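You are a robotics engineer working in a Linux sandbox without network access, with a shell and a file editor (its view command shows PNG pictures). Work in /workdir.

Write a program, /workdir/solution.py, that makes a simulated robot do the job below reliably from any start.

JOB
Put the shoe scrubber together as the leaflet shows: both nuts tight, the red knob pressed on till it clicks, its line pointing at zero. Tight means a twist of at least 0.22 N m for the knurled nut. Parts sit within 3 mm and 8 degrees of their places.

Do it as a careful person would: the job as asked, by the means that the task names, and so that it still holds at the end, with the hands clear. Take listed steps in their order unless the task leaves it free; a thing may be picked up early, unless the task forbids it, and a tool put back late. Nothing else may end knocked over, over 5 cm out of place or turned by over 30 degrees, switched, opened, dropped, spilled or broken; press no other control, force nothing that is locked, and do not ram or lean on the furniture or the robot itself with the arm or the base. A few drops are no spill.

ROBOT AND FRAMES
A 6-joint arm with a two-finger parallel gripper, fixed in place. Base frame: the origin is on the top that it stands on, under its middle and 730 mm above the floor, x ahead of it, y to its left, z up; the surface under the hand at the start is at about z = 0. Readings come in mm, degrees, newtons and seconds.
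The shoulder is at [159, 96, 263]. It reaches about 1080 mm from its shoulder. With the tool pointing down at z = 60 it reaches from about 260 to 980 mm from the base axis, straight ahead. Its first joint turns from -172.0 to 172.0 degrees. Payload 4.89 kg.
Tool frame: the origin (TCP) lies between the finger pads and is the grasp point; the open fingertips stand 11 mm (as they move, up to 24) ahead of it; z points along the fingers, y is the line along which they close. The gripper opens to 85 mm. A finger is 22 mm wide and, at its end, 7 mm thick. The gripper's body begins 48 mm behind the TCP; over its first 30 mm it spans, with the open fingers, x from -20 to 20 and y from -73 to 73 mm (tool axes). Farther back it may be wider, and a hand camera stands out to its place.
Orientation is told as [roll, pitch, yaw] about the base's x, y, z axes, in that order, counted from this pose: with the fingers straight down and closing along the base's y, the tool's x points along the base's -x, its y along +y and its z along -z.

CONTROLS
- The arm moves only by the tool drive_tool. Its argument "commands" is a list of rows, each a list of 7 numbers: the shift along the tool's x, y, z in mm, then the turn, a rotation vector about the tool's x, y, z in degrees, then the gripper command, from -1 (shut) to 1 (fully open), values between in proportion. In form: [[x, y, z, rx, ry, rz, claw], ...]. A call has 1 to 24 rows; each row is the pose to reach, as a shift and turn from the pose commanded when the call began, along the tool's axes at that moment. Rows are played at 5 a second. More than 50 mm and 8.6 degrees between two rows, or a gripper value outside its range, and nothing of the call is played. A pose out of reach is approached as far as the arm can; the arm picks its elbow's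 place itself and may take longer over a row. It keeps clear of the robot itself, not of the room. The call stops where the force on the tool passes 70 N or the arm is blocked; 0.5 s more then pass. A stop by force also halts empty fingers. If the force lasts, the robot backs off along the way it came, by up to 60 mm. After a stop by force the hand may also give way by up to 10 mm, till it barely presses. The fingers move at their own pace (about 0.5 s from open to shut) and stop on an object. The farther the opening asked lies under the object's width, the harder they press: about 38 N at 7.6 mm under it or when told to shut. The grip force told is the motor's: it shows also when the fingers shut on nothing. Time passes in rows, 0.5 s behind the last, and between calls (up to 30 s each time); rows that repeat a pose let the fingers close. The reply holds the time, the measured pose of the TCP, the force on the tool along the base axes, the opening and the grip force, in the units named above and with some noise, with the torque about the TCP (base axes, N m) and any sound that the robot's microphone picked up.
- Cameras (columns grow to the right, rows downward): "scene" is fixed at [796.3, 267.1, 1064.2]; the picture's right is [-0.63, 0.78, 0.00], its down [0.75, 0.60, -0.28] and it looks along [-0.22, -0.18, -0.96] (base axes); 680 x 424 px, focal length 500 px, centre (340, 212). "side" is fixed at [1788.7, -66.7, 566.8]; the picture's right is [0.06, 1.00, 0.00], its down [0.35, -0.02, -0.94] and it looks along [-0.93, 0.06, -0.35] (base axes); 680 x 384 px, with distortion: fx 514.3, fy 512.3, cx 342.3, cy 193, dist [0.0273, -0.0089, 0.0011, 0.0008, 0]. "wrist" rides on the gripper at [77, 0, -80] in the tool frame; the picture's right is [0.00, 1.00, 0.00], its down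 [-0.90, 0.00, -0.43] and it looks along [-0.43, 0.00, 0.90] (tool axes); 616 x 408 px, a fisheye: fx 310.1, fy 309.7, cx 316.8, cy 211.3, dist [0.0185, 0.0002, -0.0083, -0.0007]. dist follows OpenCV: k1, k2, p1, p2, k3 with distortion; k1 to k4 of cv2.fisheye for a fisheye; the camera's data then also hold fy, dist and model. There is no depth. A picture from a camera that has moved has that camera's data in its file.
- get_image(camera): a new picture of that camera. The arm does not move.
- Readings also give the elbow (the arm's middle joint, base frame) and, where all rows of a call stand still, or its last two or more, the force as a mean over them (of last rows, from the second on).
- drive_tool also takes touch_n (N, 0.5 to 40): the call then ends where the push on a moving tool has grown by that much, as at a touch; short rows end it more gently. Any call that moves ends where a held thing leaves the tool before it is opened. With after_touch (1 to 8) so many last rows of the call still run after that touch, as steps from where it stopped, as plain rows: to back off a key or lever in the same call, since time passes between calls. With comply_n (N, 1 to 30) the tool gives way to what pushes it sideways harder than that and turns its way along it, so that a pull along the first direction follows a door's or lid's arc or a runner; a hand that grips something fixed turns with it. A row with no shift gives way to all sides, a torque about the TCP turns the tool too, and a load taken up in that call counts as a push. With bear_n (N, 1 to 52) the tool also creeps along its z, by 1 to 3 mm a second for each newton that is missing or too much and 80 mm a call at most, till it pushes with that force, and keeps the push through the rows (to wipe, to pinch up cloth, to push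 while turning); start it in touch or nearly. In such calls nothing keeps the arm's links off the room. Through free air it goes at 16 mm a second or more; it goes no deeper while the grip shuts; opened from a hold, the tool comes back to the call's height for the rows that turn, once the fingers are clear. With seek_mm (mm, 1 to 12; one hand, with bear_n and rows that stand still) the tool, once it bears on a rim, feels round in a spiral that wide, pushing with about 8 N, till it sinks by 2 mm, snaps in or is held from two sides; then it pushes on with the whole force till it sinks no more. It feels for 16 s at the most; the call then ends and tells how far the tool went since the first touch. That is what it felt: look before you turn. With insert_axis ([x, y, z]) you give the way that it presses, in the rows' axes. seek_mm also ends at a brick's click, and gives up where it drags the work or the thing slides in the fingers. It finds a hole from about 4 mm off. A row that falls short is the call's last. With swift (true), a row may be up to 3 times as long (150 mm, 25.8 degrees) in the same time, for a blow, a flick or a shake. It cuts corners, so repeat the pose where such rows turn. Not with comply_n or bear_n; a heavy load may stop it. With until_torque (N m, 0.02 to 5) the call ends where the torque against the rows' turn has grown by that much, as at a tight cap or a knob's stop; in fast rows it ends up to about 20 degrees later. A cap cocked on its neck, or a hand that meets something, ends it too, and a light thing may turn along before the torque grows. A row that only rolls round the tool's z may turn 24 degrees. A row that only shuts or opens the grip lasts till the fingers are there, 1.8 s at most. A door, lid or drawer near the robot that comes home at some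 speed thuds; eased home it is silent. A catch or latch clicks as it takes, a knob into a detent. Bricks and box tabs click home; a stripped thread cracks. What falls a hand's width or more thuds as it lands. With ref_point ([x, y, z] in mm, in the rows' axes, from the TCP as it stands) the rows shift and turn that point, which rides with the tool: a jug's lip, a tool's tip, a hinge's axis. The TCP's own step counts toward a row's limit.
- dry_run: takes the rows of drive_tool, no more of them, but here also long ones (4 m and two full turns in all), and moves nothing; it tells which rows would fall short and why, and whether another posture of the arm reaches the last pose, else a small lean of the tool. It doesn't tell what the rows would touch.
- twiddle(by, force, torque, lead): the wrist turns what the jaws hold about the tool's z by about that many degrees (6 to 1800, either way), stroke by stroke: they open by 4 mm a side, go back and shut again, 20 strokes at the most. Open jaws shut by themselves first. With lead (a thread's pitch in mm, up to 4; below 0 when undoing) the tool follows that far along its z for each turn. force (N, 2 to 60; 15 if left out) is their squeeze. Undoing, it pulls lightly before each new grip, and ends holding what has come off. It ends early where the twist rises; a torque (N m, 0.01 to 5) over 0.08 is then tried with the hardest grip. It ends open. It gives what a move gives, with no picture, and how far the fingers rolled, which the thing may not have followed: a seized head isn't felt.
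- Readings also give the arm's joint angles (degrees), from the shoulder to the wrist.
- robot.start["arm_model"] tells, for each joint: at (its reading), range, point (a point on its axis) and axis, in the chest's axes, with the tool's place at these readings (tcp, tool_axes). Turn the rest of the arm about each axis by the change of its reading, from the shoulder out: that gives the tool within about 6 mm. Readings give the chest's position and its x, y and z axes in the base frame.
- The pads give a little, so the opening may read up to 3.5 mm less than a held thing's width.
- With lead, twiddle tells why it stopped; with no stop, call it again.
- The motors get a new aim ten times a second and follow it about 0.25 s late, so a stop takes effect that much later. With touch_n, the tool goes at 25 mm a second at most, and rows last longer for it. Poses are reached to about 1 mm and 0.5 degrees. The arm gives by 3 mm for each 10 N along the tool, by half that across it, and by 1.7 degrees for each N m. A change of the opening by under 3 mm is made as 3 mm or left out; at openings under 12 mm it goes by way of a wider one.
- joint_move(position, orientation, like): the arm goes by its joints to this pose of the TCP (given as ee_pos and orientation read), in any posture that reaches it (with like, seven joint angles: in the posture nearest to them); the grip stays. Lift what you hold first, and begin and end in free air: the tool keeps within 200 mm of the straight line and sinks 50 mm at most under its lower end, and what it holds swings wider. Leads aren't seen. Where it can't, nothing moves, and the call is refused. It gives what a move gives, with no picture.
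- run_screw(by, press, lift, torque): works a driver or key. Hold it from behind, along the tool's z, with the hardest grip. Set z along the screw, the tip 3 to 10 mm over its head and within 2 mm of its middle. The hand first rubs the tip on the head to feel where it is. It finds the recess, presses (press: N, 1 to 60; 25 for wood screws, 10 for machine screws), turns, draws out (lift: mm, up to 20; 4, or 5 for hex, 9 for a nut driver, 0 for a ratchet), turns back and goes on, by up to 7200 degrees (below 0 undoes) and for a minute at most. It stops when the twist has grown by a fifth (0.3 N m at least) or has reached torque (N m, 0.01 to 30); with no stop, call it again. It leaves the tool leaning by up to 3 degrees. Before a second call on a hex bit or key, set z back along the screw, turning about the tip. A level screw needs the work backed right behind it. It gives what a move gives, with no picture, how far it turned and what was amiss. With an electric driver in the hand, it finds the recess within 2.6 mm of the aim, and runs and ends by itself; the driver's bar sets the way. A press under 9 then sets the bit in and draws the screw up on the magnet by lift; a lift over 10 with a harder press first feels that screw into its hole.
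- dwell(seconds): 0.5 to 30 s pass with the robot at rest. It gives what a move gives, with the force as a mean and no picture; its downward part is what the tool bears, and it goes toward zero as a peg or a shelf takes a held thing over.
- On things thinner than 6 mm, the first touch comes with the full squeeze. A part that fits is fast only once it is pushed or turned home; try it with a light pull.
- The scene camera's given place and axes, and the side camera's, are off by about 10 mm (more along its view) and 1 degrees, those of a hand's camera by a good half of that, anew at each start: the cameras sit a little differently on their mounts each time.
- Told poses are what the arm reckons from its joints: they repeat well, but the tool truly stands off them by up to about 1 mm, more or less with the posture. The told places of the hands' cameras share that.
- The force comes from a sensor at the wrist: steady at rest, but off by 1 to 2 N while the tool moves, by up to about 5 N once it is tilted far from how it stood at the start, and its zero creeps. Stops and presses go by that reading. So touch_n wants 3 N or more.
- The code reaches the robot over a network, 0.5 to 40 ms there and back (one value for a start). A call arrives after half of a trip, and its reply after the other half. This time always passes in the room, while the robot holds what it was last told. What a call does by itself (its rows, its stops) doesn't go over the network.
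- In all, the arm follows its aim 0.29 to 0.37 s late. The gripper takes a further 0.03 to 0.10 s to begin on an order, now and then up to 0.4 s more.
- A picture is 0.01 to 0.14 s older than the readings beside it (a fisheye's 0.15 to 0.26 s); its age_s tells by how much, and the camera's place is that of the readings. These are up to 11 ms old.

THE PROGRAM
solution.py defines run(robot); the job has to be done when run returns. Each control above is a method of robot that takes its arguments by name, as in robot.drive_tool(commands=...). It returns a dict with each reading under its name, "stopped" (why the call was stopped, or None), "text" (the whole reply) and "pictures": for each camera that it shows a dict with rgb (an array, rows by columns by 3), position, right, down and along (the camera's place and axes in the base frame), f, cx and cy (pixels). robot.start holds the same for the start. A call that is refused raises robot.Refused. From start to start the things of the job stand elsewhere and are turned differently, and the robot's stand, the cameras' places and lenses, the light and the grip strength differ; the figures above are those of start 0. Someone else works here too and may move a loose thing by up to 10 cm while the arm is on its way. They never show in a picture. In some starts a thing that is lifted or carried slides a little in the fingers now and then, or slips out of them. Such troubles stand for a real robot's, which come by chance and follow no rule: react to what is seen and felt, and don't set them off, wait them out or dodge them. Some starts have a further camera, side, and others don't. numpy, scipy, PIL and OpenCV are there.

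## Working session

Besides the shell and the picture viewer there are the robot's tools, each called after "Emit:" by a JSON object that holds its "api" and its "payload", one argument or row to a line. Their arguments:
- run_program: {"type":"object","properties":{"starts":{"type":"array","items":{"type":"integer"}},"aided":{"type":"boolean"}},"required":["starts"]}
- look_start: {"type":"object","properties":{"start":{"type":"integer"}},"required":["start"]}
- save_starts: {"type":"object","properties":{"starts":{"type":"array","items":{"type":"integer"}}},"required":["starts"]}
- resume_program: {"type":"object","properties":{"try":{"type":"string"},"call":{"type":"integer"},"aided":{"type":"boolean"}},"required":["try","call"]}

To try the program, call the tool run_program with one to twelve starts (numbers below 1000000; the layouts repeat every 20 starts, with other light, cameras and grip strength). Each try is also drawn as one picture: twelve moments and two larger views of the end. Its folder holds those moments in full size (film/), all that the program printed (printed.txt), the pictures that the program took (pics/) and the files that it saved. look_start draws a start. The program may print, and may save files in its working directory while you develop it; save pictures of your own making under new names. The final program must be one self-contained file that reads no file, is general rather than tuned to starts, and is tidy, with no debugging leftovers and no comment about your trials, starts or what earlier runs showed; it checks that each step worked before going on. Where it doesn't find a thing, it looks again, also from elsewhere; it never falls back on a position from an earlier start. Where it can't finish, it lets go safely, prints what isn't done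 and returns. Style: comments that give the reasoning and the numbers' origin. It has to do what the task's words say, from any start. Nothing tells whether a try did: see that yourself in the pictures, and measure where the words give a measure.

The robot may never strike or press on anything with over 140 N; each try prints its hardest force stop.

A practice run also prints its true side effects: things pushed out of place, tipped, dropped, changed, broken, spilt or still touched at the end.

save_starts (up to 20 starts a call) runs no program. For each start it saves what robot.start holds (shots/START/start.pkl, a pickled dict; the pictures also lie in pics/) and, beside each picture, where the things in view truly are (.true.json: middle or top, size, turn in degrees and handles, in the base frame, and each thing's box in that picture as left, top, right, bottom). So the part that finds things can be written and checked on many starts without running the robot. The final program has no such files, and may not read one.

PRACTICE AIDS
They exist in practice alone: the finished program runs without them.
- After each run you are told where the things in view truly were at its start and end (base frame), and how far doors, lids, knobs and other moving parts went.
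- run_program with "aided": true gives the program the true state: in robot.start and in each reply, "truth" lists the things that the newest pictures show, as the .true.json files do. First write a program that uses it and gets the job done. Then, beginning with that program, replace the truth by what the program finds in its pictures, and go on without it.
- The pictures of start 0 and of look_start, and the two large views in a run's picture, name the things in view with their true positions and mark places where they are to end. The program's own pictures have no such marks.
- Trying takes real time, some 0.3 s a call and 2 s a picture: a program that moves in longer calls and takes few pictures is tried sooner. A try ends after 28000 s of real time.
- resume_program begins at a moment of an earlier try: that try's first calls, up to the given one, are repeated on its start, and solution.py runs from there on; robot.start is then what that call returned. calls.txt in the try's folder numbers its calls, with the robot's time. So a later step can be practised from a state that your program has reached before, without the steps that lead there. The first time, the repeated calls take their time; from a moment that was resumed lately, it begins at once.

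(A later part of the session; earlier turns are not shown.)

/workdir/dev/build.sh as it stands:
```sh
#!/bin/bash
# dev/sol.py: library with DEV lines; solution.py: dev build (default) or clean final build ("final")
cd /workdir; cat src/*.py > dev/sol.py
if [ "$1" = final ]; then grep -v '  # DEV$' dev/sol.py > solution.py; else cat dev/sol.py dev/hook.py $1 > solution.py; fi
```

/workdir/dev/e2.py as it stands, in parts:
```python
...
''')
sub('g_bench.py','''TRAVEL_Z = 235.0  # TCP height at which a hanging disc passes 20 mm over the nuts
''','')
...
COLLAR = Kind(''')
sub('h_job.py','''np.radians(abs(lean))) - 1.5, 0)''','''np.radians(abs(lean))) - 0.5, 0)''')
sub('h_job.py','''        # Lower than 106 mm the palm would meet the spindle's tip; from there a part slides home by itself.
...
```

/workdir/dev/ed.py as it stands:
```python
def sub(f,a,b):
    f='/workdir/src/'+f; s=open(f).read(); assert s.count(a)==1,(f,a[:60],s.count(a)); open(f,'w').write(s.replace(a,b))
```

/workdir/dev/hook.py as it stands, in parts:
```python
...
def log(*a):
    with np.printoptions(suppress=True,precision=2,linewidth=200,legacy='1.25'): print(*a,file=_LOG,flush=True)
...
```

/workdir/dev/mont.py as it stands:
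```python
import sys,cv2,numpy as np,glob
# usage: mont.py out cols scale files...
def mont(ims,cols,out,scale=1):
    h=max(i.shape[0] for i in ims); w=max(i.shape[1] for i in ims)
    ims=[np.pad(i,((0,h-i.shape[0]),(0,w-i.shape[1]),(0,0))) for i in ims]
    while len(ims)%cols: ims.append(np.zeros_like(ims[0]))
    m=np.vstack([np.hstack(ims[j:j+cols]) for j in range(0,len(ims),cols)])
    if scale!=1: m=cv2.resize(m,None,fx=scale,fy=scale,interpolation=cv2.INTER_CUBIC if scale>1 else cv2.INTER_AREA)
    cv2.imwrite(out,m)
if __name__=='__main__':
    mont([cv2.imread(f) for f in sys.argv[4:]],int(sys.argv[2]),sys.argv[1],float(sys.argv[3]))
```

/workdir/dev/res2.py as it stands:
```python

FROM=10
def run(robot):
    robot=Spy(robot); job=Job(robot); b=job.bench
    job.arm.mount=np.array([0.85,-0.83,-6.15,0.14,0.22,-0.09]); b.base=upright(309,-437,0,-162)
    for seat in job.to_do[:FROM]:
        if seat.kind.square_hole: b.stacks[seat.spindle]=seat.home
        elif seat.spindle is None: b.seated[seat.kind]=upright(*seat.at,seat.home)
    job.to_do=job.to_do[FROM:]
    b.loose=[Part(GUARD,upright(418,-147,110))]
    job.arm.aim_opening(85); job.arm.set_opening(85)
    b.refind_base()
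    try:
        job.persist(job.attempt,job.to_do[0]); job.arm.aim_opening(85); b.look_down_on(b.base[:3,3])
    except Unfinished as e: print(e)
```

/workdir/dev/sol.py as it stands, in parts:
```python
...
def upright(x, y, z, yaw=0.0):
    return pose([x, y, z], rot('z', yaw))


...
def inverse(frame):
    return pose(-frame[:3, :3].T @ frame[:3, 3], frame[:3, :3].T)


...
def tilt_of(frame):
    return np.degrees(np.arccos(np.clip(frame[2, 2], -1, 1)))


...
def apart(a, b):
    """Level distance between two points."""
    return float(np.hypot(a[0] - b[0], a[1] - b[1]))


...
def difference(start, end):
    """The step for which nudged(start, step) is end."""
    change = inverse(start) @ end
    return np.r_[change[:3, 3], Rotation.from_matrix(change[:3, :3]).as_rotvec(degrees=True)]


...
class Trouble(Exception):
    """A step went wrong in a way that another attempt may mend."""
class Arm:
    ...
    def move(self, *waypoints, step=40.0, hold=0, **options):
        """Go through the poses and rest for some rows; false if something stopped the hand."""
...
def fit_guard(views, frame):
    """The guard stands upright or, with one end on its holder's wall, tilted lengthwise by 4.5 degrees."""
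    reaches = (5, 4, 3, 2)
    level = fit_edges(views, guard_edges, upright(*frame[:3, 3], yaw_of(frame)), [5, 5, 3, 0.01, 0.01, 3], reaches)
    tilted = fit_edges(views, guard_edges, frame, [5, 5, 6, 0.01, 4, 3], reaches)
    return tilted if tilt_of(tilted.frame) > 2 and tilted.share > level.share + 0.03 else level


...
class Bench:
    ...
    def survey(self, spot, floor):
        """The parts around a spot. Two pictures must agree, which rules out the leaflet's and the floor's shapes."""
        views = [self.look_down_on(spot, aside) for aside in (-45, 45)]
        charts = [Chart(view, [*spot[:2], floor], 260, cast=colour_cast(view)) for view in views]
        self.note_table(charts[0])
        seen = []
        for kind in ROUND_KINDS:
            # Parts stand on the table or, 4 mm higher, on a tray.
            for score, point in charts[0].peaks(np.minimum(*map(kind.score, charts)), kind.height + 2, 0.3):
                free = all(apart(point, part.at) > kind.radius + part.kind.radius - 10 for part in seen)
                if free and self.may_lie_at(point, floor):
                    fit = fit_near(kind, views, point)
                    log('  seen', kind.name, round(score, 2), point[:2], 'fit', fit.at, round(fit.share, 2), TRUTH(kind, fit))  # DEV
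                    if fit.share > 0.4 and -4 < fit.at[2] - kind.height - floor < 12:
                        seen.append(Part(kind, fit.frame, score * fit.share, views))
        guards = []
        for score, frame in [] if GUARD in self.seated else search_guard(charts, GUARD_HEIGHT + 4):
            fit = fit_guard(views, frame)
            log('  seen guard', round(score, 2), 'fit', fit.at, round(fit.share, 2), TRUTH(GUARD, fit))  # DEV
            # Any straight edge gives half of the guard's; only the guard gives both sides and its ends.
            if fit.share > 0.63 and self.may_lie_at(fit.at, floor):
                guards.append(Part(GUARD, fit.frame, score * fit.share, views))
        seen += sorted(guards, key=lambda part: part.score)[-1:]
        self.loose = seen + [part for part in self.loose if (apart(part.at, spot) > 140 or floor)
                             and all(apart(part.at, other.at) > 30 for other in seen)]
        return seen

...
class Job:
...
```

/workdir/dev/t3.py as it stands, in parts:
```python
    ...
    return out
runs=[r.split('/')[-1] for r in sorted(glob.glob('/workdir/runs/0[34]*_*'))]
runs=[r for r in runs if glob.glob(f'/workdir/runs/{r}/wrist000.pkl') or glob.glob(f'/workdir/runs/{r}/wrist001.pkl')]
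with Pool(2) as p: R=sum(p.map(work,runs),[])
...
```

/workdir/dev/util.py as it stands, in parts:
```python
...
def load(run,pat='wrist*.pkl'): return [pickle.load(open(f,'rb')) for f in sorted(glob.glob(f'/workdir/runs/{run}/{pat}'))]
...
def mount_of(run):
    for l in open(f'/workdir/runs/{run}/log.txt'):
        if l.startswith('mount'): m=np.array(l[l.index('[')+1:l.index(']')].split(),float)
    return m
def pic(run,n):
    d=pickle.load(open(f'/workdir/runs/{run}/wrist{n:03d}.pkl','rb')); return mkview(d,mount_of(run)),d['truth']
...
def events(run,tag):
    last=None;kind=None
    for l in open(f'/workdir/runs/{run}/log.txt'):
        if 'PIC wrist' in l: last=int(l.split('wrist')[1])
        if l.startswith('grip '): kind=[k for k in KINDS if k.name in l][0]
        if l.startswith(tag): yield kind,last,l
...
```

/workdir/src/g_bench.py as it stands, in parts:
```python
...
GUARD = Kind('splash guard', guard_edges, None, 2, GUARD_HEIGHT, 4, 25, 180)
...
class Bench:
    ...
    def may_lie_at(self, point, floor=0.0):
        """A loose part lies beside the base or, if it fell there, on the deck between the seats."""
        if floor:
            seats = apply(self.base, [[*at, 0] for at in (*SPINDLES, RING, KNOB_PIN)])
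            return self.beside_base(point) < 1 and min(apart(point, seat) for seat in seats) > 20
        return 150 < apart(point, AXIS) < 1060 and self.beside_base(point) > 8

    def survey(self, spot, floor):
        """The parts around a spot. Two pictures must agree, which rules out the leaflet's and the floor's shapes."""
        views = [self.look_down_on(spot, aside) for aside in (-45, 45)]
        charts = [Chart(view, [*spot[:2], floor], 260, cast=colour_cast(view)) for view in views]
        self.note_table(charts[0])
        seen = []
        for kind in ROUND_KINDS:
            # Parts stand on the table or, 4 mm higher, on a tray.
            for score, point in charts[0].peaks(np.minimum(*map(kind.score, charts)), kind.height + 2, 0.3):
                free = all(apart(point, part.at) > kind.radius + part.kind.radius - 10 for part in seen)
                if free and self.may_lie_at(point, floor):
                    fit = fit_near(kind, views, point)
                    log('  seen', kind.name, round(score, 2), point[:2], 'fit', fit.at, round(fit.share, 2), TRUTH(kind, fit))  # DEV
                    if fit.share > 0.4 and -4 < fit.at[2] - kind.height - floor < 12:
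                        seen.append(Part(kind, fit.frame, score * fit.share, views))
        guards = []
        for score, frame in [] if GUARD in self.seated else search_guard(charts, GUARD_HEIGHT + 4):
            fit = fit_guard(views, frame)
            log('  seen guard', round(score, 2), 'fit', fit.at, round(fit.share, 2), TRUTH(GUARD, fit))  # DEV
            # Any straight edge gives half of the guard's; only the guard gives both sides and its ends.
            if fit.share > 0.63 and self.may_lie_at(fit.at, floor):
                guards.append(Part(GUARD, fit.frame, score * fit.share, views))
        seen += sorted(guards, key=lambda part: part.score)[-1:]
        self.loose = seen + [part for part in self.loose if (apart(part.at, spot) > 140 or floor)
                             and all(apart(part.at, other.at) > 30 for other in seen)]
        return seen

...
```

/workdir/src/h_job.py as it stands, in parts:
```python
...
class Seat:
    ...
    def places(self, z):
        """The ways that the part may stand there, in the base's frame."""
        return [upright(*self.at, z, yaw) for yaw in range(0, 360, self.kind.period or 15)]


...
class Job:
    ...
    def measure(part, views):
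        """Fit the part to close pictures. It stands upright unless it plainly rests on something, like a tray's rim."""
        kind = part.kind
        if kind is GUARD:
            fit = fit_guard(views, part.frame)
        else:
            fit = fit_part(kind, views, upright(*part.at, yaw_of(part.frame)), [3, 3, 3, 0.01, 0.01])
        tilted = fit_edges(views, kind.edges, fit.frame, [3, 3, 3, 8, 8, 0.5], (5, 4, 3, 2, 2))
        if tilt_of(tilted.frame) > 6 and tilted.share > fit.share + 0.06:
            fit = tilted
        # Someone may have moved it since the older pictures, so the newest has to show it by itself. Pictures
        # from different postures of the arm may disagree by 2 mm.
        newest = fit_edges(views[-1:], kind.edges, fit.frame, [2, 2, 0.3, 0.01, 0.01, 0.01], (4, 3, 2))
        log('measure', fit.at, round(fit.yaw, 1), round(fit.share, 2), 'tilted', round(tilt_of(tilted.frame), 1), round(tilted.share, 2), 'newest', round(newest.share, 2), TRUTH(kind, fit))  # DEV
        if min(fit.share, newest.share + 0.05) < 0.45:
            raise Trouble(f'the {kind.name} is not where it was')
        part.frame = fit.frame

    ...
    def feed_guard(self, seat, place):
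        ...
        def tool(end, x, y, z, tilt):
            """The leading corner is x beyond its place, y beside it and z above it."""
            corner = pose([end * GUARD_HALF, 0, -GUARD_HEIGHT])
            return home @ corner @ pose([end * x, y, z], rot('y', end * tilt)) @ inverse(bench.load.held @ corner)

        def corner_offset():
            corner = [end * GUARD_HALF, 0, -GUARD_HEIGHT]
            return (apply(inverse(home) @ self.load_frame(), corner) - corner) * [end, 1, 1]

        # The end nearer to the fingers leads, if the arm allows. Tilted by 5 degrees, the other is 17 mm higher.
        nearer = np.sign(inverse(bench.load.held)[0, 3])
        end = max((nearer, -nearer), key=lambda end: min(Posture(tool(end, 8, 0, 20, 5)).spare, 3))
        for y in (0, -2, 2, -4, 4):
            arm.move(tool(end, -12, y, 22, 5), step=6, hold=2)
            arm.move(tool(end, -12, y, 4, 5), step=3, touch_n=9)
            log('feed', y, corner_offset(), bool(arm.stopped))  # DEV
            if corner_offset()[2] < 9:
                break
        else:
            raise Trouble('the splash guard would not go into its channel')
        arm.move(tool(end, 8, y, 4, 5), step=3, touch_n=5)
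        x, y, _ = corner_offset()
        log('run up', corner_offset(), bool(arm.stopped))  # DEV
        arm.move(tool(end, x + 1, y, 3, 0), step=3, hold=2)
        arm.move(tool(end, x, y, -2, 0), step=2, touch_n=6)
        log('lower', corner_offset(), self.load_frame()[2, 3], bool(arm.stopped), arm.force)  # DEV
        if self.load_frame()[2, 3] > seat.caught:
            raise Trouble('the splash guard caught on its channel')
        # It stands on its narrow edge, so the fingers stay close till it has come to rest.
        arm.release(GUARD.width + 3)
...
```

```bash
cd /workdir/dev; cat > t7.py <<'E'
from util import *
from multiprocessing import Pool
def work(run):
    out=[];pics=[];kind=None;sv=None;n=0
    try: mount_of(run)
    except Exception: return out
    for l in open(f'/workdir/runs/{run}/log.txt'):
        if 'PIC wrist' in l: pics.append(int(l.split('wrist')[1]))
        if 'seen guard' in l: sv=pics[-2:]; n=0
        if l.startswith('grip '): kind=l
        if l.startswith('measure') and 'guard' in kind and sv:
            at=np.array(l[l.index('[')+1:l.index(']')].split(),float); yaw=float(l[l.index(']')+1:].split()[0])
            ns=sv+pics[-1:] if n==0 else pics[-2:]
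            views=[pic(run,k)[0] for k in ns]; S=upright(*at,yaw)
            fits=[fit_guard(views,S@upright(x,0,0)) for x in range(-30,31,6)]
            d=[difference(S,f.frame) for f in fits]
            near=max(f.share for f,e in zip(fits,d) if abs(e[0])<2.5)
            far=max([(round(f.share,2),round(e[0]),round(tilt_of(f.frame),1)) for f,e in zip(fits,d) if abs(e[0])>=2.5])
            best=max(fits,key=lambda f:f.share-apart(f.at,at)/300)
            out.append((run,n,round(fits[5].share,2),round(near,2),far,round(difference(S,best.frame)[0],1),round(tilt_of(best.frame),1))); n+=1
    return out
runs=[r.split('/')[-1] for r in sorted(glob.glob('/workdir/runs/0[34]*_*'))]
runs=[r for r in runs if glob.glob(f'/workdir/runs/{r}/wrist001.pkl') and not r.startswith('046')]
with Pool(2) as p: R=sum(p.map(work,runs),[])
for n in (0,1):
    Q=[r for r in R if r[1]==n]; print(n,len(Q),'margin',np.percentile([r[3]-r[4][0] for r in Q],[0,5,25,50]),'shift',np.percentile([abs(r[5]) for r in Q],[50,90,100]),'tilt',max(r[6] for r in Q))
    [print(r) for r in sorted(Q,key=lambda r:r[3]-r[4][0])[:6]]
E
OMP_NUM_THREADS=1 timeout 560 python3 t7.py
```

```text
0 41 margin [-0.09 -0.01  0.07  0.09] shift [0.  0.2 5.2] tilt 0.0
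('040_start307', 0, 0.72, 0.72, (0.81, -5, 0.0), -5.2, 0.0)
('044_start222', 0, 0.66, 0.66, (0.72, -5, 0.0), -5.1, 0.0)
('044_start233', 0, 0.64, 0.64, (0.65, -3, 0.0), 0.1, 0.0)
('044_start341', 0, 0.82, 0.82, (0.78, -8, 0.0), -0.0, 0.0)
('041_start290', 0, 0.78, 0.78, (0.74, -8, 0.0), 0.0, 0.0)
('037_start251', 0, 0.85, 0.85, (0.8, -6, 0.0), -0.0, 0.0)
1 40 margin [-0.11  0.04  0.07  0.09] shift [0.   0.11 4.1 ] tilt 0.0
('044_start233', 1, 0.51, 0.51, (0.62, -4, 0.0), -4.1, 0.0)
('041_start313', 1, 0.73, 0.73, (0.71, -8, 0.0), 0.0, 0.0)
('040_start312', 1, 0.62, 0.62, (0.58, -6, 0.0), 0.0, 0.0)
('044_start245', 1, 0.88, 0.88, (0.84, -6, 0.0), 0.0, 0.0)
('037_start225', 1, 0.88, 0.88, (0.82, -6, 0.0), -0.0, 0.0)
('041_start179', 1, 0.91, 0.91, (0.85, -6, 0.0), -0.0, 0.0)
```

```bash
cd /workdir; for d in 040_start307 044_start222 044_start233; do n=$(grep -n "^grip splash" runs/$d/log.txt | head -1 | cut -d: -f1); sed -n "$n,$((n+45))p" runs/$d/log.txt | grep -E "^(measure|gripped|held|feed|run up|lower|TROUBLE)" | cut -c1-170; echo; done; grep -h "^run up" runs/04[014]_*/log.txt | awk '{print $3,$4}' | tr -d '[' | tr '\n' ';'
```

```text
measure [ 433.09 -130.17  111.95] 96.6 0.73 tilted 0.5 0.72 newest 0.37 ERR [ 0.1  3.8 -2.1] yaw -0 tilt 0
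TROUBLE the splash guard is not where it was
measure [ 433.72 -135.37  112.32] 96.7 0.83 tilted 2.6 0.86 newest 0.63 ERR [ 0.7 -1.4 -1.7] yaw -0 tilt 0
measure [ 433.19 -134.92  110.89] 96.7 0.65 tilted 1.5 0.76 newest 0.85 ERR [ 0.2 -0.9 -3.1] yaw -0 tilt 0
gripped [ 0.19 -0.84 -0.   -0.    0.    0.37] 0.71 ERR [ 1.  -0.6 -3.1] yaw 0 tilt 0
held [ 0.2   0.37 -0.   -0.    0.   -0.06] 1.0 1.0 ERR [ 1.  -0.3 -2.7] yaw 0 tilt 0
held [ 0.01 -0.27  0.    0.   -0.    0.01] 0.62 0.62 ERR [ 0.7 -2.   2. ] yaw 1 tilt 3
held [-1.17  0.31  0.    0.    0.    0.01] 0.71 0.71 ERR [ 0.6 -3.   1.2] yaw 1 tilt 3
feed 0 [-14.49  -0.37   5.07] False
run up [-3.77 -0.08  2.92] True

measure [ 437.48 -139.56  111.93] 97.2 0.65 tilted 1.6 0.67 newest 0.57 ERR [-1.5  3.4 -2.1] yaw 0 tilt 0
measure [ 438.47 -143.18  113.55] 97.1 0.89 tilted 0.8 0.89 newest 0.93 ERR [-0.5 -0.2 -0.5] yaw 0 tilt 0
gripped [-0.14  0.26 -0.   -0.    0.   -0.06] 0.92 ERR [-0.8 -0.4 -0.5] yaw 0 tilt 0
held [-0.27  0.22 -0.   -0.    0.    0.04] 0.88 0.88 ERR [-0.1 -0.4 -0.8] yaw 0 tilt 0
held [ 0.61  0.01  0.    0.   -0.   -0.04] 0.79 0.79 ERR [-0.2 -0.1 -0.1] yaw -0 tilt 1
held [ 0.21 -0.25  0.    0.   -0.   -0.07] 0.83 0.83 ERR [-0.2 -0.1 -0.4] yaw 0 tilt 0
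feed 0 [-12.77   0.49   3.59] False
run up [-1.2   0.23  3.83] True
lower [-0.28  0.99 -0.28] 167.71532482652594 False [-0.5  0.7  6. ]

measure [ 417.74 -146.17  114.18] 95.8 0.62 tilted 0.6 0.63 newest 0.58 ERR [-0.3  3.8  0.2] yaw -0 tilt 0
measure [ 417.73 -146.08  112.99] 95.9 0.57 tilted 1.6 0.53 newest 0.53 ERR [-0.3  3.9 -1. ] yaw -0 tilt 0
gripped [-4.23 -0.35  0.    0.   -0.   -0.16] 0.77 ERR [ 0.5 -0.2 -1. ] yaw -0 tilt 0
held [ 0.13  0.43 -0.    0.    0.   -0.18] 0.78 0.78 ERR [-1.1  0.3 -1.3] yaw -0 tilt 0
held [-0.   -0.48 -0.   -0.    0.    0.07] 0.78 0.78 ERR [-0.7  1.1 -1.3] yaw -0 tilt 0
held [ 0.14 -0.07  0.   -0.   -0.    0.27] 0.78 0.78 ERR [-0.2  1.  -0.7] yaw -0 tilt 0
feed 0 [-12.16  -0.19   4.1 ] False
run up [-0.31  0.16  3.96] True
lower [ 0.73  0.32 -0.32] 166.98701106140098 False [-0.9  0.9  3. ]

-3.56 -0.2;-3.77 -0.08;-0.45 0.14;-0.32 0.03;-0.19 -0.;0.18 0.08;-1.15 -0.3;-0.49 0.39;-0.27 0.25;-0.33 0.63;-0.62 -0.12;-0.6 0.79; 1.25;-0.54 -0.45;-0.05 -0.01;-0.19 -0.32;-0.33 -0.51;-0.16 -0.57;-1.2 0.23;-1.53 0.25;-0.31 0.16;-0.39 -0.6;-0.08 -0.4;0.08 0.22;-0.62 -0.05;-0.49 -0.25;-0.31 0.12;
```

```bash
cd /workdir/dev; python3 - <<'E'
from ed import sub
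sub('h_job.py','''            fit = fit_guard(views, part.frame)
''','''            # Its long edges fit anywhere along it, so the fit is started from several places.
            fit = max((fit_guard(views, part.frame @ upright(x, 0, 0)) for x in range(-30, 31, 6)),
                      key=lambda fit: fit.share - apart(fit.at, part.at) / 300)
''')
sub('g_bench.py','''            # Any straight edge gives half of the guard's; only the guard gives both sides and its ends.
            if fit.share > 0.63 and self.may_lie_at(fit.at, floor):
''','''            # Any straight edge gives half of the guard's; only the guard gives both sides and its ends.
            # Where it was last known to be, less will do.
            expected = any(part.kind is GUARD and apart(part.at, fit.at) < 40 for part in self.loose)
            if fit.share > (0.45 if expected else 0.63) and self.may_lie_at(fit.at, floor):
''')
sub('h_job.py','''        nearer = np.sign(inverse(bench.load.held)[0, 3])
''','''        nearer = np.sign(inverse(bench.load.held)[0, 3])
''')
sub('h_job.py','''        for y in (0, -2, 2, -4, 4):
            arm.move(tool(end, -12, y, 22, 5), step=6, hold=2)
            arm.move(tool(end, -12, y, 4, 5), step=3, touch_n=9)
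''','''        # Once it has failed to go in, it may well sit farther along between the pads than it seems.
        leeway = 12 if seat.carries == 1 else 35
        for y in (0, -2, 2, -4, 4):
            arm.move(tool(end, -leeway, y, 22, 5), step=6, hold=2)
            arm.move(tool(end, -leeway, y, 4, 5), step=3, touch_n=9)
''')
sub('h_job.py','''        arm.move(tool(end, 8, y, 4, 5), step=3, touch_n=5)
''','''        arm.move(tool(end, leeway - 4, y, 4, 5), step=3, touch_n=5)
''')
E
./build.sh dev/res2.py; grep -n "def feed_guard" -A48 ../src/h_job.py
```

```text
281:    def feed_guard(self, seat, place):
282-        """Dip one corner into the channel, run it up to the channel's end, and lower the other corner.
283-
284-        Fed level, an end that caught would have 100 mm of leverage to swing the guard between the pads.
285-        """
286-        arm, bench = self.arm, self.bench
287-        home = bench.base @ at_height(place, seat.home)
288-
289-        def tool(end, x, y, z, tilt):
290-            """The leading corner is x beyond its place, y beside it and z above it."""
291-            corner = pose([end * GUARD_HALF, 0, -GUARD_HEIGHT])
292-            return home @ corner @ pose([end * x, y, z], rot('y', end * tilt)) @ inverse(bench.load.held @ corner)
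293-
294-        def corner_offset():
295-            corner = [end * GUARD_HALF, 0, -GUARD_HEIGHT]
296-            return (apply(inverse(home) @ self.load_frame(), corner) - corner) * [end, 1, 1]
297-
298-        # The end nearer to the fingers leads, if the arm allows. Tilted by 5 degrees, the other is 17 mm higher.
299-        nearer = np.sign(inverse(bench.load.held)[0, 3])
300-        end = max((nearer, -nearer), key=lambda end: min(Posture(tool(end, 8, 0, 20, 5)).spare, 3))
301-        # Once it has failed to go in, it may well sit farther along between the pads than it seems.
302-        leeway = 12 if seat.carries == 1 else 35
303-        for y in (0, -2, 2, -4, 4):
304-            arm.move(tool(end, -leeway, y, 22, 5), step=6, hold=2)
305-            arm.move(tool(end, -leeway, y, 4, 5), step=3, touch_n=9)
306-            log('feed', y, corner_offset(), bool(arm.stopped))  # DEV
307-            if corner_offset()[2] < 9:
308-                break
309-        else:
310-            raise Trouble('the splash guard would not go into its channel')
311-        arm.move(tool(end, leeway - 4, y, 4, 5), step=3, touch_n=5)
312-        x, y, _ = corner_offset()
313-        log('run up', corner_offset(), bool(arm.stopped))  # DEV
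314-        arm.move(tool(end, x + 1, y, 3, 0), step=3, hold=2)
315-        arm.move(tool(end, x, y, -2, 0), step=2, touch_n=6)
316-        log('lower', corner_offset(), self.load_frame()[2, 3], bool(arm.stopped), arm.force)  # DEV
317-        if self.load_frame()[2, 3] > seat.caught:
318-            raise Trouble('the splash guard caught on its channel')
319-        # It stands on its narrow edge, so the fingers stay close till it has come to rest.
320-        arm.release(GUARD.width + 3)
321-
322-    def bring(self, seat):
323-        """Put a part into its seat, and return the height of its top."""
324-        # A part that would not go in twice probably sits in the fingers other than it seems.
325-        if self.bench.load and seat.carries >= 2 and seat.kind is not GUARD:
326-            self.put_back()
327-        if not self.bench.load:
328-            self.take(seat)
329-        self.arm.heard = ''
```

Emit:
{"api": "resume_program", "payload": {
  "try": "045_start1013",
  "call": 409,
  "aided": true
}}

```text
start 1013: the program ran to its end; ended at 1013 s after 43 calls; force stops 0; side effects: none; picture: runs/047_start1013/film.png
truly, at the start (base frame, mm): scrubber base middle [309.0, -438.0, 82.0], turned -162.0 degrees; seal collar middle [318.0, -730.0, 11.0], turned -90.0 degrees; blue brush disc middle [321.0, -107.0, 17.0], turned -72.0 degrees; yellow brush disc middle [231.0, -223.0, 17.0], turned -92.0 degrees; white brush disc middle [410.0, -763.0, 17.0], turned -80.0 degrees; seal collar middle [244.0, -717.0, 11.0], turned -115.0 degrees; blue brush disc middle [392.0, -867.0, 17.0], turned -115.0 degrees; yellow brush disc middle [332.0, -213.0, 17.0], turned -79.0 degrees; white brush disc middle [220.0, -118.0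, 17.0], turned -106.0 degrees; splash guard middle [418.0, -150.0, 59.0], turned -84.0 degrees; soap cup middle [294.0, -871.0, 27.0], turned -100.0 degrees; knurled nut middle [306.0, -801.0, 15.0], turned -100.0 degrees; knurled nut middle [232.0, -788.0, 15.0], turned -100.0 degrees; speed knob middle [204.0, -870.0, 14.0], turned 59.0 degrees
truly, at the end (base frame, mm): scrubber base middle [309.0, -437.0, 82.0], turned -162.0 degrees; seal collar middle [400.0, -394.0, 65.0], turned -71.0 degrees; blue brush disc middle [276.0, -433.0, 85.0], turned -72.0 degrees; yellow brush disc middle [400.0, -394.0, 111.0], turned -71.0 degrees; white brush disc middle [400.0, -394.0, 137.0], turned -73.0 degrees; blue brush disc middle [400.0, -394.0, 85.0], turned -70.0 degrees; yellow brush disc middle [276.0, -433.0, 111.0], turned -73.0 degrees; white brush disc middle [276.0, -433.0, 137.0], turned -163.0 degrees; splash guard middle [362.0, -486.0, 113.0], turned 18.0 degrees; soap cup middle [294.0, -871.0, 27.0], turned -100.0 degrees; knurled nut middle [400.0, -394.0, 161.0], turned -88.0 degrees; knurled nut middle [276.0, -433.0, 161.0], turned -106.0 degrees; speed knob middle [204.0, -870.0, 14.0], turned 59.0 degrees; shoe scrubber leaflet middle [645.0, -500.0, 133.0], turned -96.0 degrees; dark brush tray middle [307.0, -162.0, 9.0], turned -84.0 degrees
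```

```bash
cd /workdir/dev; grep -E "^(  seen guard|measure|gripped|held|feed|run up|lower|seated|TROUBLE)" ../runs/047_start1013/log.txt | cut -c1-150; cat res2.py > res3.py; cat >> res3.py <<'E'
SIGN=1
_m=Job.measure
def _bad(part,views):
    _m(part,views)
    if len(views)==2: part.frame=part.frame@upright(22*SIGN,0,0)
Job.measure=staticmethod(_bad)
E
./build.sh dev/res3.py
```

```text
  seen guard 0.8 fit [ 417.9  -148.77  117.28] 0.51 ERR [-0.1 -1.8 -3.7] yaw -1 tilt 4
  seen guard 0.45 fit [ 157.59 -124.41  114.13] 0.01 ERR [-260.4   22.6   -6.9] yaw -6 tilt 4
measure [ 418.24 -150.36  118.98] 95.6 0.55 tilted 4.4 0.55 newest 0.64 ERR [ 0.2 -3.4 -2. ] yaw -0 tilt 4
measure [ 419.01 -150.87  121.25] 95.7 0.64 tilted 2.8 0.62 newest 0.66 ERR [ 1.  -3.9  0.3] yaw -0 tilt 4
gripped [-0.15  0.08 -0.   -0.    0.32 -0.41] 0.83 ERR [ 0.9 -4.   0.2] yaw -1 tilt 4
held [-0.2  -0.5   0.    0.   -0.    0.21] 1.0 1.0 ERR [ 0.8 -3.5 -0.2] yaw -1 tilt 4
held [ 0.08  0.34  0.    0.   -0.    0.11] 0.71 0.71 ERR [1.7 1.1 0.2] yaw -0 tilt 2
held [-0.1  -0.04  0.    0.   -0.   -0.05] 0.67 0.67 ERR [1.9 1.3 0. ] yaw 0 tilt 1
feed 0 [-11.78   0.     3.83] False
run up [-3.18  0.17  3.79] True
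lower [-1.61  0.24  2.14] 169.27535905600575 True [-1.5  1.6 -0.8]
seated splash guard [ 0.17  0.31 -0.99  0.04] 0.68 50 ERR [-1.2  0.1 -1.8] yaw -1 tilt 0
```

Emit:
{"api": "resume_program", "payload": {
  "try": "045_start1013",
  "call": 409,
  "aided": true
}}

```text
start 1013: the program ran to its end; ended at 2099 s after 708 calls; force stops 0; side effects: none; picture: runs/048_start1013/film.png
truly, at the start (base frame, mm): scrubber base middle [309.0, -438.0, 82.0], turned -162.0 degrees; seal collar middle [318.0, -730.0, 11.0], turned -90.0 degrees; blue brush disc middle [321.0, -107.0, 17.0], turned -72.0 degrees; yellow brush disc middle [231.0, -223.0, 17.0], turned -92.0 degrees; white brush disc middle [410.0, -763.0, 17.0], turned -80.0 degrees; seal collar middle [244.0, -717.0, 11.0], turned -115.0 degrees; blue brush disc middle [392.0, -867.0, 17.0], turned -115.0 degrees; yellow brush disc middle [332.0, -213.0, 17.0], turned -79.0 degrees; white brush disc middle [220.0, -118.0, 17.0], turned -106.0 degrees; splash guard middle [418.0, -150.0, 59.0], turned -84.0 degrees; soap cup middle [294.0, -871.0, 27.0], turned -100.0 degrees; knurled nut middle [306.0, -801.0, 15.0], turned -100.0 degrees; knurled nut middle [232.0, -788.0, 15.0], turned -100.0 degrees; speed knob middle [204.0, -870.0, 14.0], turned 59.0 degrees
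truly, at the end (base frame, mm): scrubber base middle [309.0, -437.0, 82.0], turned -162.0 degrees; seal collar middle [400.0, -394.0, 65.0], turned -71.0 degrees; blue brush disc middle [276.0, -433.0, 85.0], turned -72.0 degrees; yellow brush disc middle [400.0, -394.0, 111.0], turned -71.0 degrees; white brush disc middle [400.0, -394.0, 137.0], turned -73.0 degrees; blue brush disc middle [400.0, -394.0, 85.0], turned -70.0 degrees; yellow brush disc middle [276.0, -433.0, 111.0], turned -73.0 degrees; white brush disc middle [276.0, -433.0, 137.0], turned -163.0 degrees; splash guard middle [377.0, -480.0, 123.0], turned 18.0 degrees; soap cup middle [294.0, -871.0, 27.0], turned -100.0 degrees; knurled nut middle [400.0, -394.0, 161.0], turned -87.0 degrees; knurled nut middle [276.0, -433.0, 161.0], turned -106.0 degrees; speed knob middle [204.0, -870.0, 14.0], turned 59.0 degrees; shoe scrubber leaflet middle [645.0, -500.0, 133.0], turned -96.0 degrees; dark parts tray middle [324.0, -802.0, 6.0], turned -100.0 degrees; dark brush tray middle [307.0, -162.0, 9.0], turned -84.0 degrees
Attempt 1: the splash guard is not home in its seat.
Attempt 2: the splash guard is not home in its seat.
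Attempt 3: the splash guard is not home in its seat.
Attempt 4: the splash guard is not home in its seat.
Attempt 5: the part slipped out of the fingers.
Attempt 6: the splash guard is not home in its seat.
Attempt 7: the splash guard is not home in its seat.
Attempt 8: the splash guard is not home in its seat.
8 attempts failed
```

```bash
cd /workdir/dev; grep -E "^(measure|gripped|held|feed|run up|lower|seated|stood|TROUBLE)" ../runs/048_start1013/log.txt | cut -c1-150 | head -50; sed -i 's/^SIGN=1/SIGN=-1/' res3.py; ./build.sh dev/res3.py
```

```text
measure [ 418.17 -150.3   118.89] 95.5 0.57 tilted 3.0 0.56 newest 0.68 ERR [ 0.2 -3.3 -2.1] yaw -0 tilt 4
measure [ 418.95 -150.95  121.03] 95.7 0.62 tilted 2.8 0.58 newest 0.55 ERR [ 1.  -3.9  0. ] yaw -0 tilt 4
gripped [-4.07 -0.01 -0.   -0.    0.03 -0.53] 0.61 ERR [-0.8 13.9  0.9] yaw 0 tilt 4
held [-0.01  0.34  0.    0.   -0.   -0.05] 0.93 0.93 ERR [-1.1 13.9  0.4] yaw -1 tilt 4
held [-0.   -0.04  0.    0.   -0.    0.04] 0.64 0.64 ERR [-15.5  -5.3   0.3] yaw -0 tilt 1
held [-0.   -0.08 -0.    0.    0.   -0.08] 0.71 0.71 ERR [-15.6  -5.7   0. ] yaw -0 tilt 1
feed 0 [-11.88  -0.36   3.84] False
run up [7.75 0.35 4.44] False
lower [7.42 0.39 4.05] 171.95164658976213 True [-2.   2.1  1.6]
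seated splash guard [ 0.    0.02 -0.14  0.  ] 0.08 50 ERR [-12.4  -3.6 -10. ] yaw -1 tilt 6
seated splash guard [ 0.04  0.07  0.77 -0.  ] 0.1 50 ERR [-11.8  -3.9  -8.9] yaw -0 tilt 6
seated splash guard [ 0.04  0.08  0.38 -0.  ] 0.09 54 ERR [-11.8  -4.   -9.3] yaw -0 tilt 6
seated splash guard [ 0.    0.12 -0.86  0.  ] 0.04 51 ERR [-12.5  -3.5 -10.7] yaw -1 tilt 6
seated splash guard [-0.03  0.11  0.93  0.  ] 0.12 50 ERR [-12.   -4.2  -8.8] yaw -1 tilt 6
seated splash guard [ 0.05  0.12  0.59 -0.  ] 0.09 54 ERR [-11.8  -3.8  -8.9] yaw -0 tilt 6
seated splash guard [ 0.    0.09 -0.64  0.  ] 0.04 50 ERR [-12.3  -3.7 -10.4] yaw -1 tilt 6
seated splash guard [-0.06  0.07  0.8   0.  ] 0.14 50 ERR [-12.1  -4.1  -8.8] yaw -1 tilt 6
seated splash guard [-0.02  0.04  0.66  0.  ] 0.07 54 ERR [-11.8  -4.1  -8.8] yaw -0 tilt 6
TROUBLE the splash guard is not home in its seat
seated splash guard [-0.03  0.    0.42  0.  ] 0.09 54 ERR [-10.8  -3.9  -8.7] yaw -0 tilt 6
seated splash guard [-0.07  0.08  0.76  0.  ] 0.12 50 ERR [-10.9  -4.1  -8.3] yaw -1 tilt 6
seated splash guard [ 0.02  0.04  0.4  -0.  ] 0.12 50 ERR [-10.8  -3.6  -8.9] yaw -0 tilt 6
measure [ 367.   -483.42  175.69] -162.3 0.85 tilted 6.1 0.87 newest 0.85 ERR [-5.  -1.4 -1.3] yaw -0 tilt 6
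measure [ 367.03 -483.24  176.32] -162.3 0.89 tilted 5.4 0.92 newest 0.97 ERR [-5.  -1.2 -0.7] yaw -0 tilt 6
gripped [-0.37  0.17 -0.   -0.    0.37 -0.15] 0.58 ERR [-25.5  -7.9  -2.5] yaw -0 tilt 6
held [-0.    0.08 -0.   -0.    0.    0.08] 0.93 0.93 ERR [-25.7  -8.   -3.1] yaw 0 tilt 6
held [ 0.    0.14  0.    0.   -0.   -0.22] 0.93 0.93 ERR [-20.8  -6.7  -0.8] yaw 0 tilt 0
held [-0.   -0.3  -0.    0.    0.    0.14] 0.93 0.93 ERR [-21.   -6.3  -1.1] yaw -0 tilt 0
feed 0 [-12.05   0.53   3.87] False
run up [8.25 0.84 3.87] False
lower [9.1  0.82 4.25] 172.41194560098162 True [-1.9  1.6  1.1]
seated splash guard [-0.   -0.04  0.26  0.  ] 0.08 50 ERR [-15.3  -4.4 -10.3] yaw -1 tilt 6
seated splash guard [ 0.04  0.07  0.66 -0.  ] 0.08 50 ERR [-14.7  -5.1  -9.8] yaw -0 tilt 6
seated splash guard [-0.02  0.02  0.44  0.  ] 0.09 54 ERR [-14.8  -5.1  -9.8] yaw -0 tilt 6
seated splash guard [ 0.    0.09 -0.65  0.  ] 0.04 50 ERR [-15.2  -4.9 -11.2] yaw -1 tilt 6
seated splash guard [ 0.08  0.22  1.14 -0.  ] 0.1 50 ERR [-15.1  -5.2  -9.4] yaw -1 tilt 6
seated splash guard [-0.03  0.02  0.54  0.  ] 0.09 54 ERR [-14.8  -5.   -9.9] yaw -0 tilt 6
seated splash guard [-0.   -0.14  0.91 -0.  ] 0.06 50 ERR [-15.5  -4.5  -9.8] yaw -1 tilt 6
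seated splash guard [-0.04  0.16  1.34  0.  ] 0.12 50 ERR [-15.1  -5.1  -9.3] yaw -1 tilt 6
seated splash guard [-0.01  0.02  0.33  0.  ] 0.09 54 ERR [-14.8  -4.9 -10.2] yaw -0 tilt 6
TROUBLE the splash guard is not home in its seat
seated splash guard [ 0.02  0.08  0.58 -0.  ] 0.09 54 ERR [-15.   -5.1 -10. ] yaw 1 tilt 6
seated splash guard [-0.    0.14  0.97  0.  ] 0.08 50 ERR [-15.1  -5.2  -9.6] yaw 0 tilt 6
seated splash guard [-0.02  0.1   0.64  0.  ] 0.1 50 ERR [-14.7  -4.8  -9.8] yaw 1 tilt 6
measure [ 370.5  -481.87  179.01] -162.4 0.85 tilted 5.2 0.83 newest 0.85 ERR [-5.5 -0.9  1. ] yaw 1 tilt 6
measure [ 370.51 -482.58  176.34] -162.5 0.89 tilted 5.7 0.92 newest 1.0 ERR [-5.5 -1.6 -1.7] yaw 0 tilt 6
gripped [ 0.04 -0.52 -0.   -0.01  0.63  0.15] 0.58 ERR [-26.6  -7.7  -3.7] yaw -0 tilt 6
held [ 0.    0.24  0.    0.   -0.   -0.11] 0.93 0.93 ERR [-25.7  -8.4  -3.7] yaw -0 tilt 6
held [ 0.    0.07  0.    0.   -0.   -0.33] 0.93 0.93 ERR [-21.1  -6.5  -1.4] yaw -0 tilt 1
held [-0.   -0.18 -0.   -0.    0.    0.34] 0.93 0.93 ERR [-21.3  -5.6  -0.5] yaw -0 tilt 1
```

Emit:
{"api": "resume_program", "payload": {
  "try": "045_start1013",
  "call": 409,
  "aided": true
}}

```text
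start 1013: the program ran to its end; ended at 1065 s after 69 calls; force stops 0; side effects: none; picture: runs/049_start1013/film.png
truly, at the start (base frame, mm): scrubber base middle [309.0, -438.0, 82.0], turned -162.0 degrees; seal collar middle [318.0, -730.0, 11.0], turned -90.0 degrees; blue brush disc middle [321.0, -107.0, 17.0], turned -72.0 degrees; yellow brush disc middle [231.0, -223.0, 17.0], turned -92.0 degrees; white brush disc middle [410.0, -763.0, 17.0], turned -80.0 degrees; seal collar middle [244.0, -717.0, 11.0], turned -115.0 degrees; blue brush disc middle [392.0, -867.0, 17.0], turned -115.0 degrees; yellow brush disc middle [332.0, -213.0, 17.0], turned -79.0 degrees; white brush disc middle [220.0, -118.0, 17.0], turned -106.0 degrees; splash guard middle [418.0, -150.0, 59.0], turned -84.0 degrees; soap cup middle [294.0, -871.0, 27.0], turned -100.0 degrees; knurled nut middle [306.0, -801.0, 15.0], turned -100.0 degrees; knurled nut middle [232.0, -788.0, 15.0], turned -100.0 degrees; speed knob middle [204.0, -870.0, 14.0], turned 59.0 degrees
truly, at the end (base frame, mm): scrubber base middle [309.0, -437.0, 82.0], turned -162.0 degrees; seal collar middle [400.0, -394.0, 65.0], turned -71.0 degrees; blue brush disc middle [276.0, -433.0, 85.0], turned -72.0 degrees; yellow brush disc middle [400.0, -394.0, 111.0], turned -71.0 degrees; white brush disc middle [400.0, -394.0, 137.0], turned -73.0 degrees; blue brush disc middle [400.0, -394.0, 85.0], turned -70.0 degrees; yellow brush disc middle [276.0, -433.0, 111.0], turned -73.0 degrees; white brush disc middle [276.0, -433.0, 137.0], turned -163.0 degrees; splash guard middle [362.0, -486.0, 113.0], turned 18.0 degrees; soap cup middle [294.0, -871.0, 27.0],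 turned -100.0 degrees; knurled nut middle [400.0, -394.0, 161.0], turned -88.0 degrees; knurled nut middle [276.0, -433.0, 161.0], turned -106.0 degrees; speed knob middle [204.0, -870.0, 14.0], turned 59.0 degrees; shoe scrubber leaflet middle [645.0, -500.0, 133.0], turned -96.0 degrees; dark brush tray middle [307.0, -162.0, 9.0], turned -84.0 degrees
Attempt 1: the splash guard would not go into its channel.
```

```bash
cd /workdir/dev; grep -E "^(measure|gripped|held|feed|run up|lower|seated|stood|TROUBLE)" ../runs/049_start1013/log.txt | cut -c1-150 | head -50
```

```text
measure [ 418.07 -150.17  118.88] 95.6 0.63 tilted 5.3 0.6 newest 0.6 ERR [ 0.1 -3.2 -2.1] yaw -0 tilt 4
measure [ 419.01 -151.1   121.03] 95.7 0.62 tilted 3.0 0.65 newest 0.66 ERR [ 1.  -4.1  0. ] yaw -0 tilt 4
gripped [-0.01  0.3  -0.   -0.    0.38 -0.36] 0.71 ERR [  2.9 -26.   -1.1] yaw -1 tilt 4
held [ 0.    0.26  0.    0.   -0.    0.13] 1.0 1.0 ERR [  3.2 -26.6  -1.5] yaw -1 tilt 4
held [ 0.   -0.22  0.    0.   -0.    0.18] 0.94 0.94 ERR [22.6  7.8 -0.2] yaw 0 tilt 1
held [ 0.   -0.52 -0.   -0.   -0.   -0.08] 0.89 0.89 ERR [23.   7.8 -0.4] yaw -0 tilt 2
feed 0 [-11.46   0.11  16.55] True
feed -2 [-12.15  -2.23  14.44] True
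feed 2 [-11.67   1.74  13.13] True
feed -4 [-12.08  -4.54  12.41] True
feed 4 [-11.67   4.43  12.18] True
TROUBLE the splash guard would not go into its channel
held [-0.    0.62 -0.    0.    0.    0.04] 0.89 0.89 ERR [25.   7.7  3.6] yaw 0 tilt 4
stood guard 7.54144749780022 True
gripped [-0.    0.27 -0.   -0.    0.   -0.14] 0.79 ERR [23.3  8.1 -3.7] yaw 0 tilt 2
held [-0.   -0.28 -0.   -0.    0.    0.06] 0.95 0.95 ERR [22.1  7.6 -3.7] yaw 0 tilt 2
feed 0 [-35.06   0.1    4.2 ] False
run up [-25.31  -0.43   3.82] True
lower [-25.04   0.28  -0.55] 167.12992391542198 False [-2.5  1.4  4.4]
seated splash guard [-0.   -0.24 -1.16  0.01] 0.72 50 ERR [-0.8  0.3 -1.7] yaw -0 tilt 0
```

```bash
cd /workdir/dev; grep -h "^run up" ../runs/0[234]*/log.txt | awk '{print $NF}' | sort | uniq -c; grep "^run up.*False" ../runs/0[234]*/log.txt | cut -c1-90; python3 - <<'E'
from ed import sub
sub('h_job.py','''        leeway = 12 if seat.carries == 1 else 35
        for y in (0, -2, 2, -4, 4):
            arm.move(tool(end, -leeway, y, 22, 5), step=6, hold=2)
            arm.move(tool(end, -leeway, y, 4, 5), step=3, touch_n=9)
''','''        inset = 12 if seat.carries == 1 else 35
        for y in (0, -2, 2, -4, 4):
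            arm.move(tool(end, -inset, y, 22, 5), step=6, hold=2)
            arm.move(tool(end, -inset, y, 4, 5), step=3, touch_n=9)
''')
sub('h_job.py','''        arm.move(tool(end, leeway - 4, y, 4, 5), step=3, touch_n=5)
''','''        if arm.move(tool(end, 30, y, 4, 5), step=3, touch_n=5):
            raise Trouble("the splash guard did not meet its channel's end")
''')
E
sed -i 's/^SIGN=-1/SIGN=1/' res3.py; ./build.sh dev/res3.py
```

```text
      8 False
     78 True
../runs/022_start129/log.txt:run up [6.76 0.78 3.22] False
../runs/048_start1013/log.txt:run up [7.75 0.35 4.44] False
../runs/048_start1013/log.txt:run up [8.25 0.84 3.87] False
../runs/048_start1013/log.txt:run up [ 8.69 -0.03  4.08] False
../runs/048_start1013/log.txt:run up [7.39 0.75 4.04] False
../runs/048_start1013/log.txt:run up [7.53 0.3  4.46] False
../runs/048_start1013/log.txt:run up [8.86 0.61 4.14] False
../runs/048_start1013/log.txt:run up [ 8.24 -0.76  4.26] False
```

Emit:
{"api": "resume_program", "payload": {
  "try": "045_start1013",
  "call": 409,
  "aided": true
}}

```text
start 1013: the program ran to its end; ended at 1014 s after 43 calls; force stops 0; side effects: none; picture: runs/050_start1013/film.png
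truly, at the start (base frame, mm): scrubber base middle [309.0, -438.0, 82.0], turned -162.0 degrees; seal collar middle [318.0, -730.0, 11.0], turned -90.0 degrees; blue brush disc middle [321.0, -107.0, 17.0], turned -72.0 degrees; yellow brush disc middle [231.0, -223.0, 17.0], turned -92.0 degrees; white brush disc middle [410.0, -763.0, 17.0], turned -80.0 degrees; seal collar middle [244.0, -717.0, 11.0], turned -115.0 degrees; blue brush disc middle [392.0, -867.0, 17.0], turned -115.0 degrees; yellow brush disc middle [332.0, -213.0, 17.0], turned -79.0 degrees; white brush disc middle [220.0, -118.0, 17.0], turned -106.0 degrees; splash guard middle [418.0, -150.0, 59.0], turned -84.0 degrees; soap cup middle [294.0, -871.0, 27.0], turned -100.0 degrees; knurled nut middle [306.0, -801.0, 15.0], turned -100.0 degrees; knurled nut middle [232.0, -788.0, 15.0], turned -100.0 degrees; speed knob middle [204.0, -870.0, 14.0], turned 59.0 degrees
truly, at the end (base frame, mm): scrubber base middle [309.0, -437.0, 82.0], turned -162.0 degrees; seal collar middle [400.0, -394.0, 65.0], turned -71.0 degrees; blue brush disc middle [276.0, -433.0, 85.0], turned -72.0 degrees; yellow brush disc middle [400.0, -394.0, 111.0], turned -71.0 degrees; white brush disc middle [400.0, -394.0, 137.0], turned -73.0 degrees; blue brush disc middle [400.0, -394.0, 85.0], turned -70.0 degrees; yellow brush disc middle [276.0, -433.0, 111.0], turned -73.0 degrees; white brush disc middle [276.0, -433.0, 137.0], turned -163.0 degrees; splash guard middle [362.0, -486.0, 113.0], turned 18.0 degrees; soap cup middle [294.0, -871.0, 27.0], turned -100.0 degrees; knurled nut middle [400.0, -394.0, 161.0], turned -88.0 degrees; knurled nut middle [276.0, -433.0, 161.0], turned -106.0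 degrees; speed knob middle [204.0, -870.0, 14.0], turned 59.0 degrees; shoe scrubber leaflet middle [645.0, -500.0, 133.0], turned -96.0 degrees; dark brush tray middle [307.0, -162.0, 9.0], turned -84.0 degrees
```

```bash
cd /workdir; d=$(ls -d runs/*_start1013 | tail -1); echo $d; grep -E "^(measure|gripped|held|feed|run up|lower|seated|stood|TROUBLE)" $d/log.txt | cut -c1-150 | head -40
```

```text
runs/050_start1013
measure [ 418.16 -150.48  118.89] 95.5 0.58 tilted 3.3 0.57 newest 0.68 ERR [ 0.2 -3.5 -2.1] yaw -1 tilt 4
measure [ 418.98 -150.81  121.18] 95.7 0.65 tilted 3.0 0.66 newest 0.68 ERR [ 1.  -3.8  0.2] yaw -0 tilt 4
gripped [-3.92  0.08  0.   -0.   -0.02 -0.51] 0.52 ERR [-0.9 14.1  1.1] yaw 0 tilt 4
held [ 0.28  0.29  0.    0.   -0.    0.1 ] 0.94 0.94 ERR [-0.8 13.8  0.4] yaw -0 tilt 4
held [-1.64  0.24  0.   -0.   -0.   -0.6 ] 0.67 0.67 ERR [-12.4  -4.2   3.8] yaw -1 tilt 5
held [-0.51 -0.02  0.    0.   -0.    0.34] 0.6 0.6 ERR [-13.4  -4.7   3.2] yaw 0 tilt 4
feed 0 [-14.22   0.1    5.64] False
run up [13.61 -0.27  2.63] True
lower [15.75  0.41  2.28] 168.8024564194979 True [-2.7  0.8  0.4]
seated splash guard [ 0.15  0.25 -0.64  0.04] 0.68 50 ERR [-1.4  0.2 -1.6] yaw -1 tilt 0
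```

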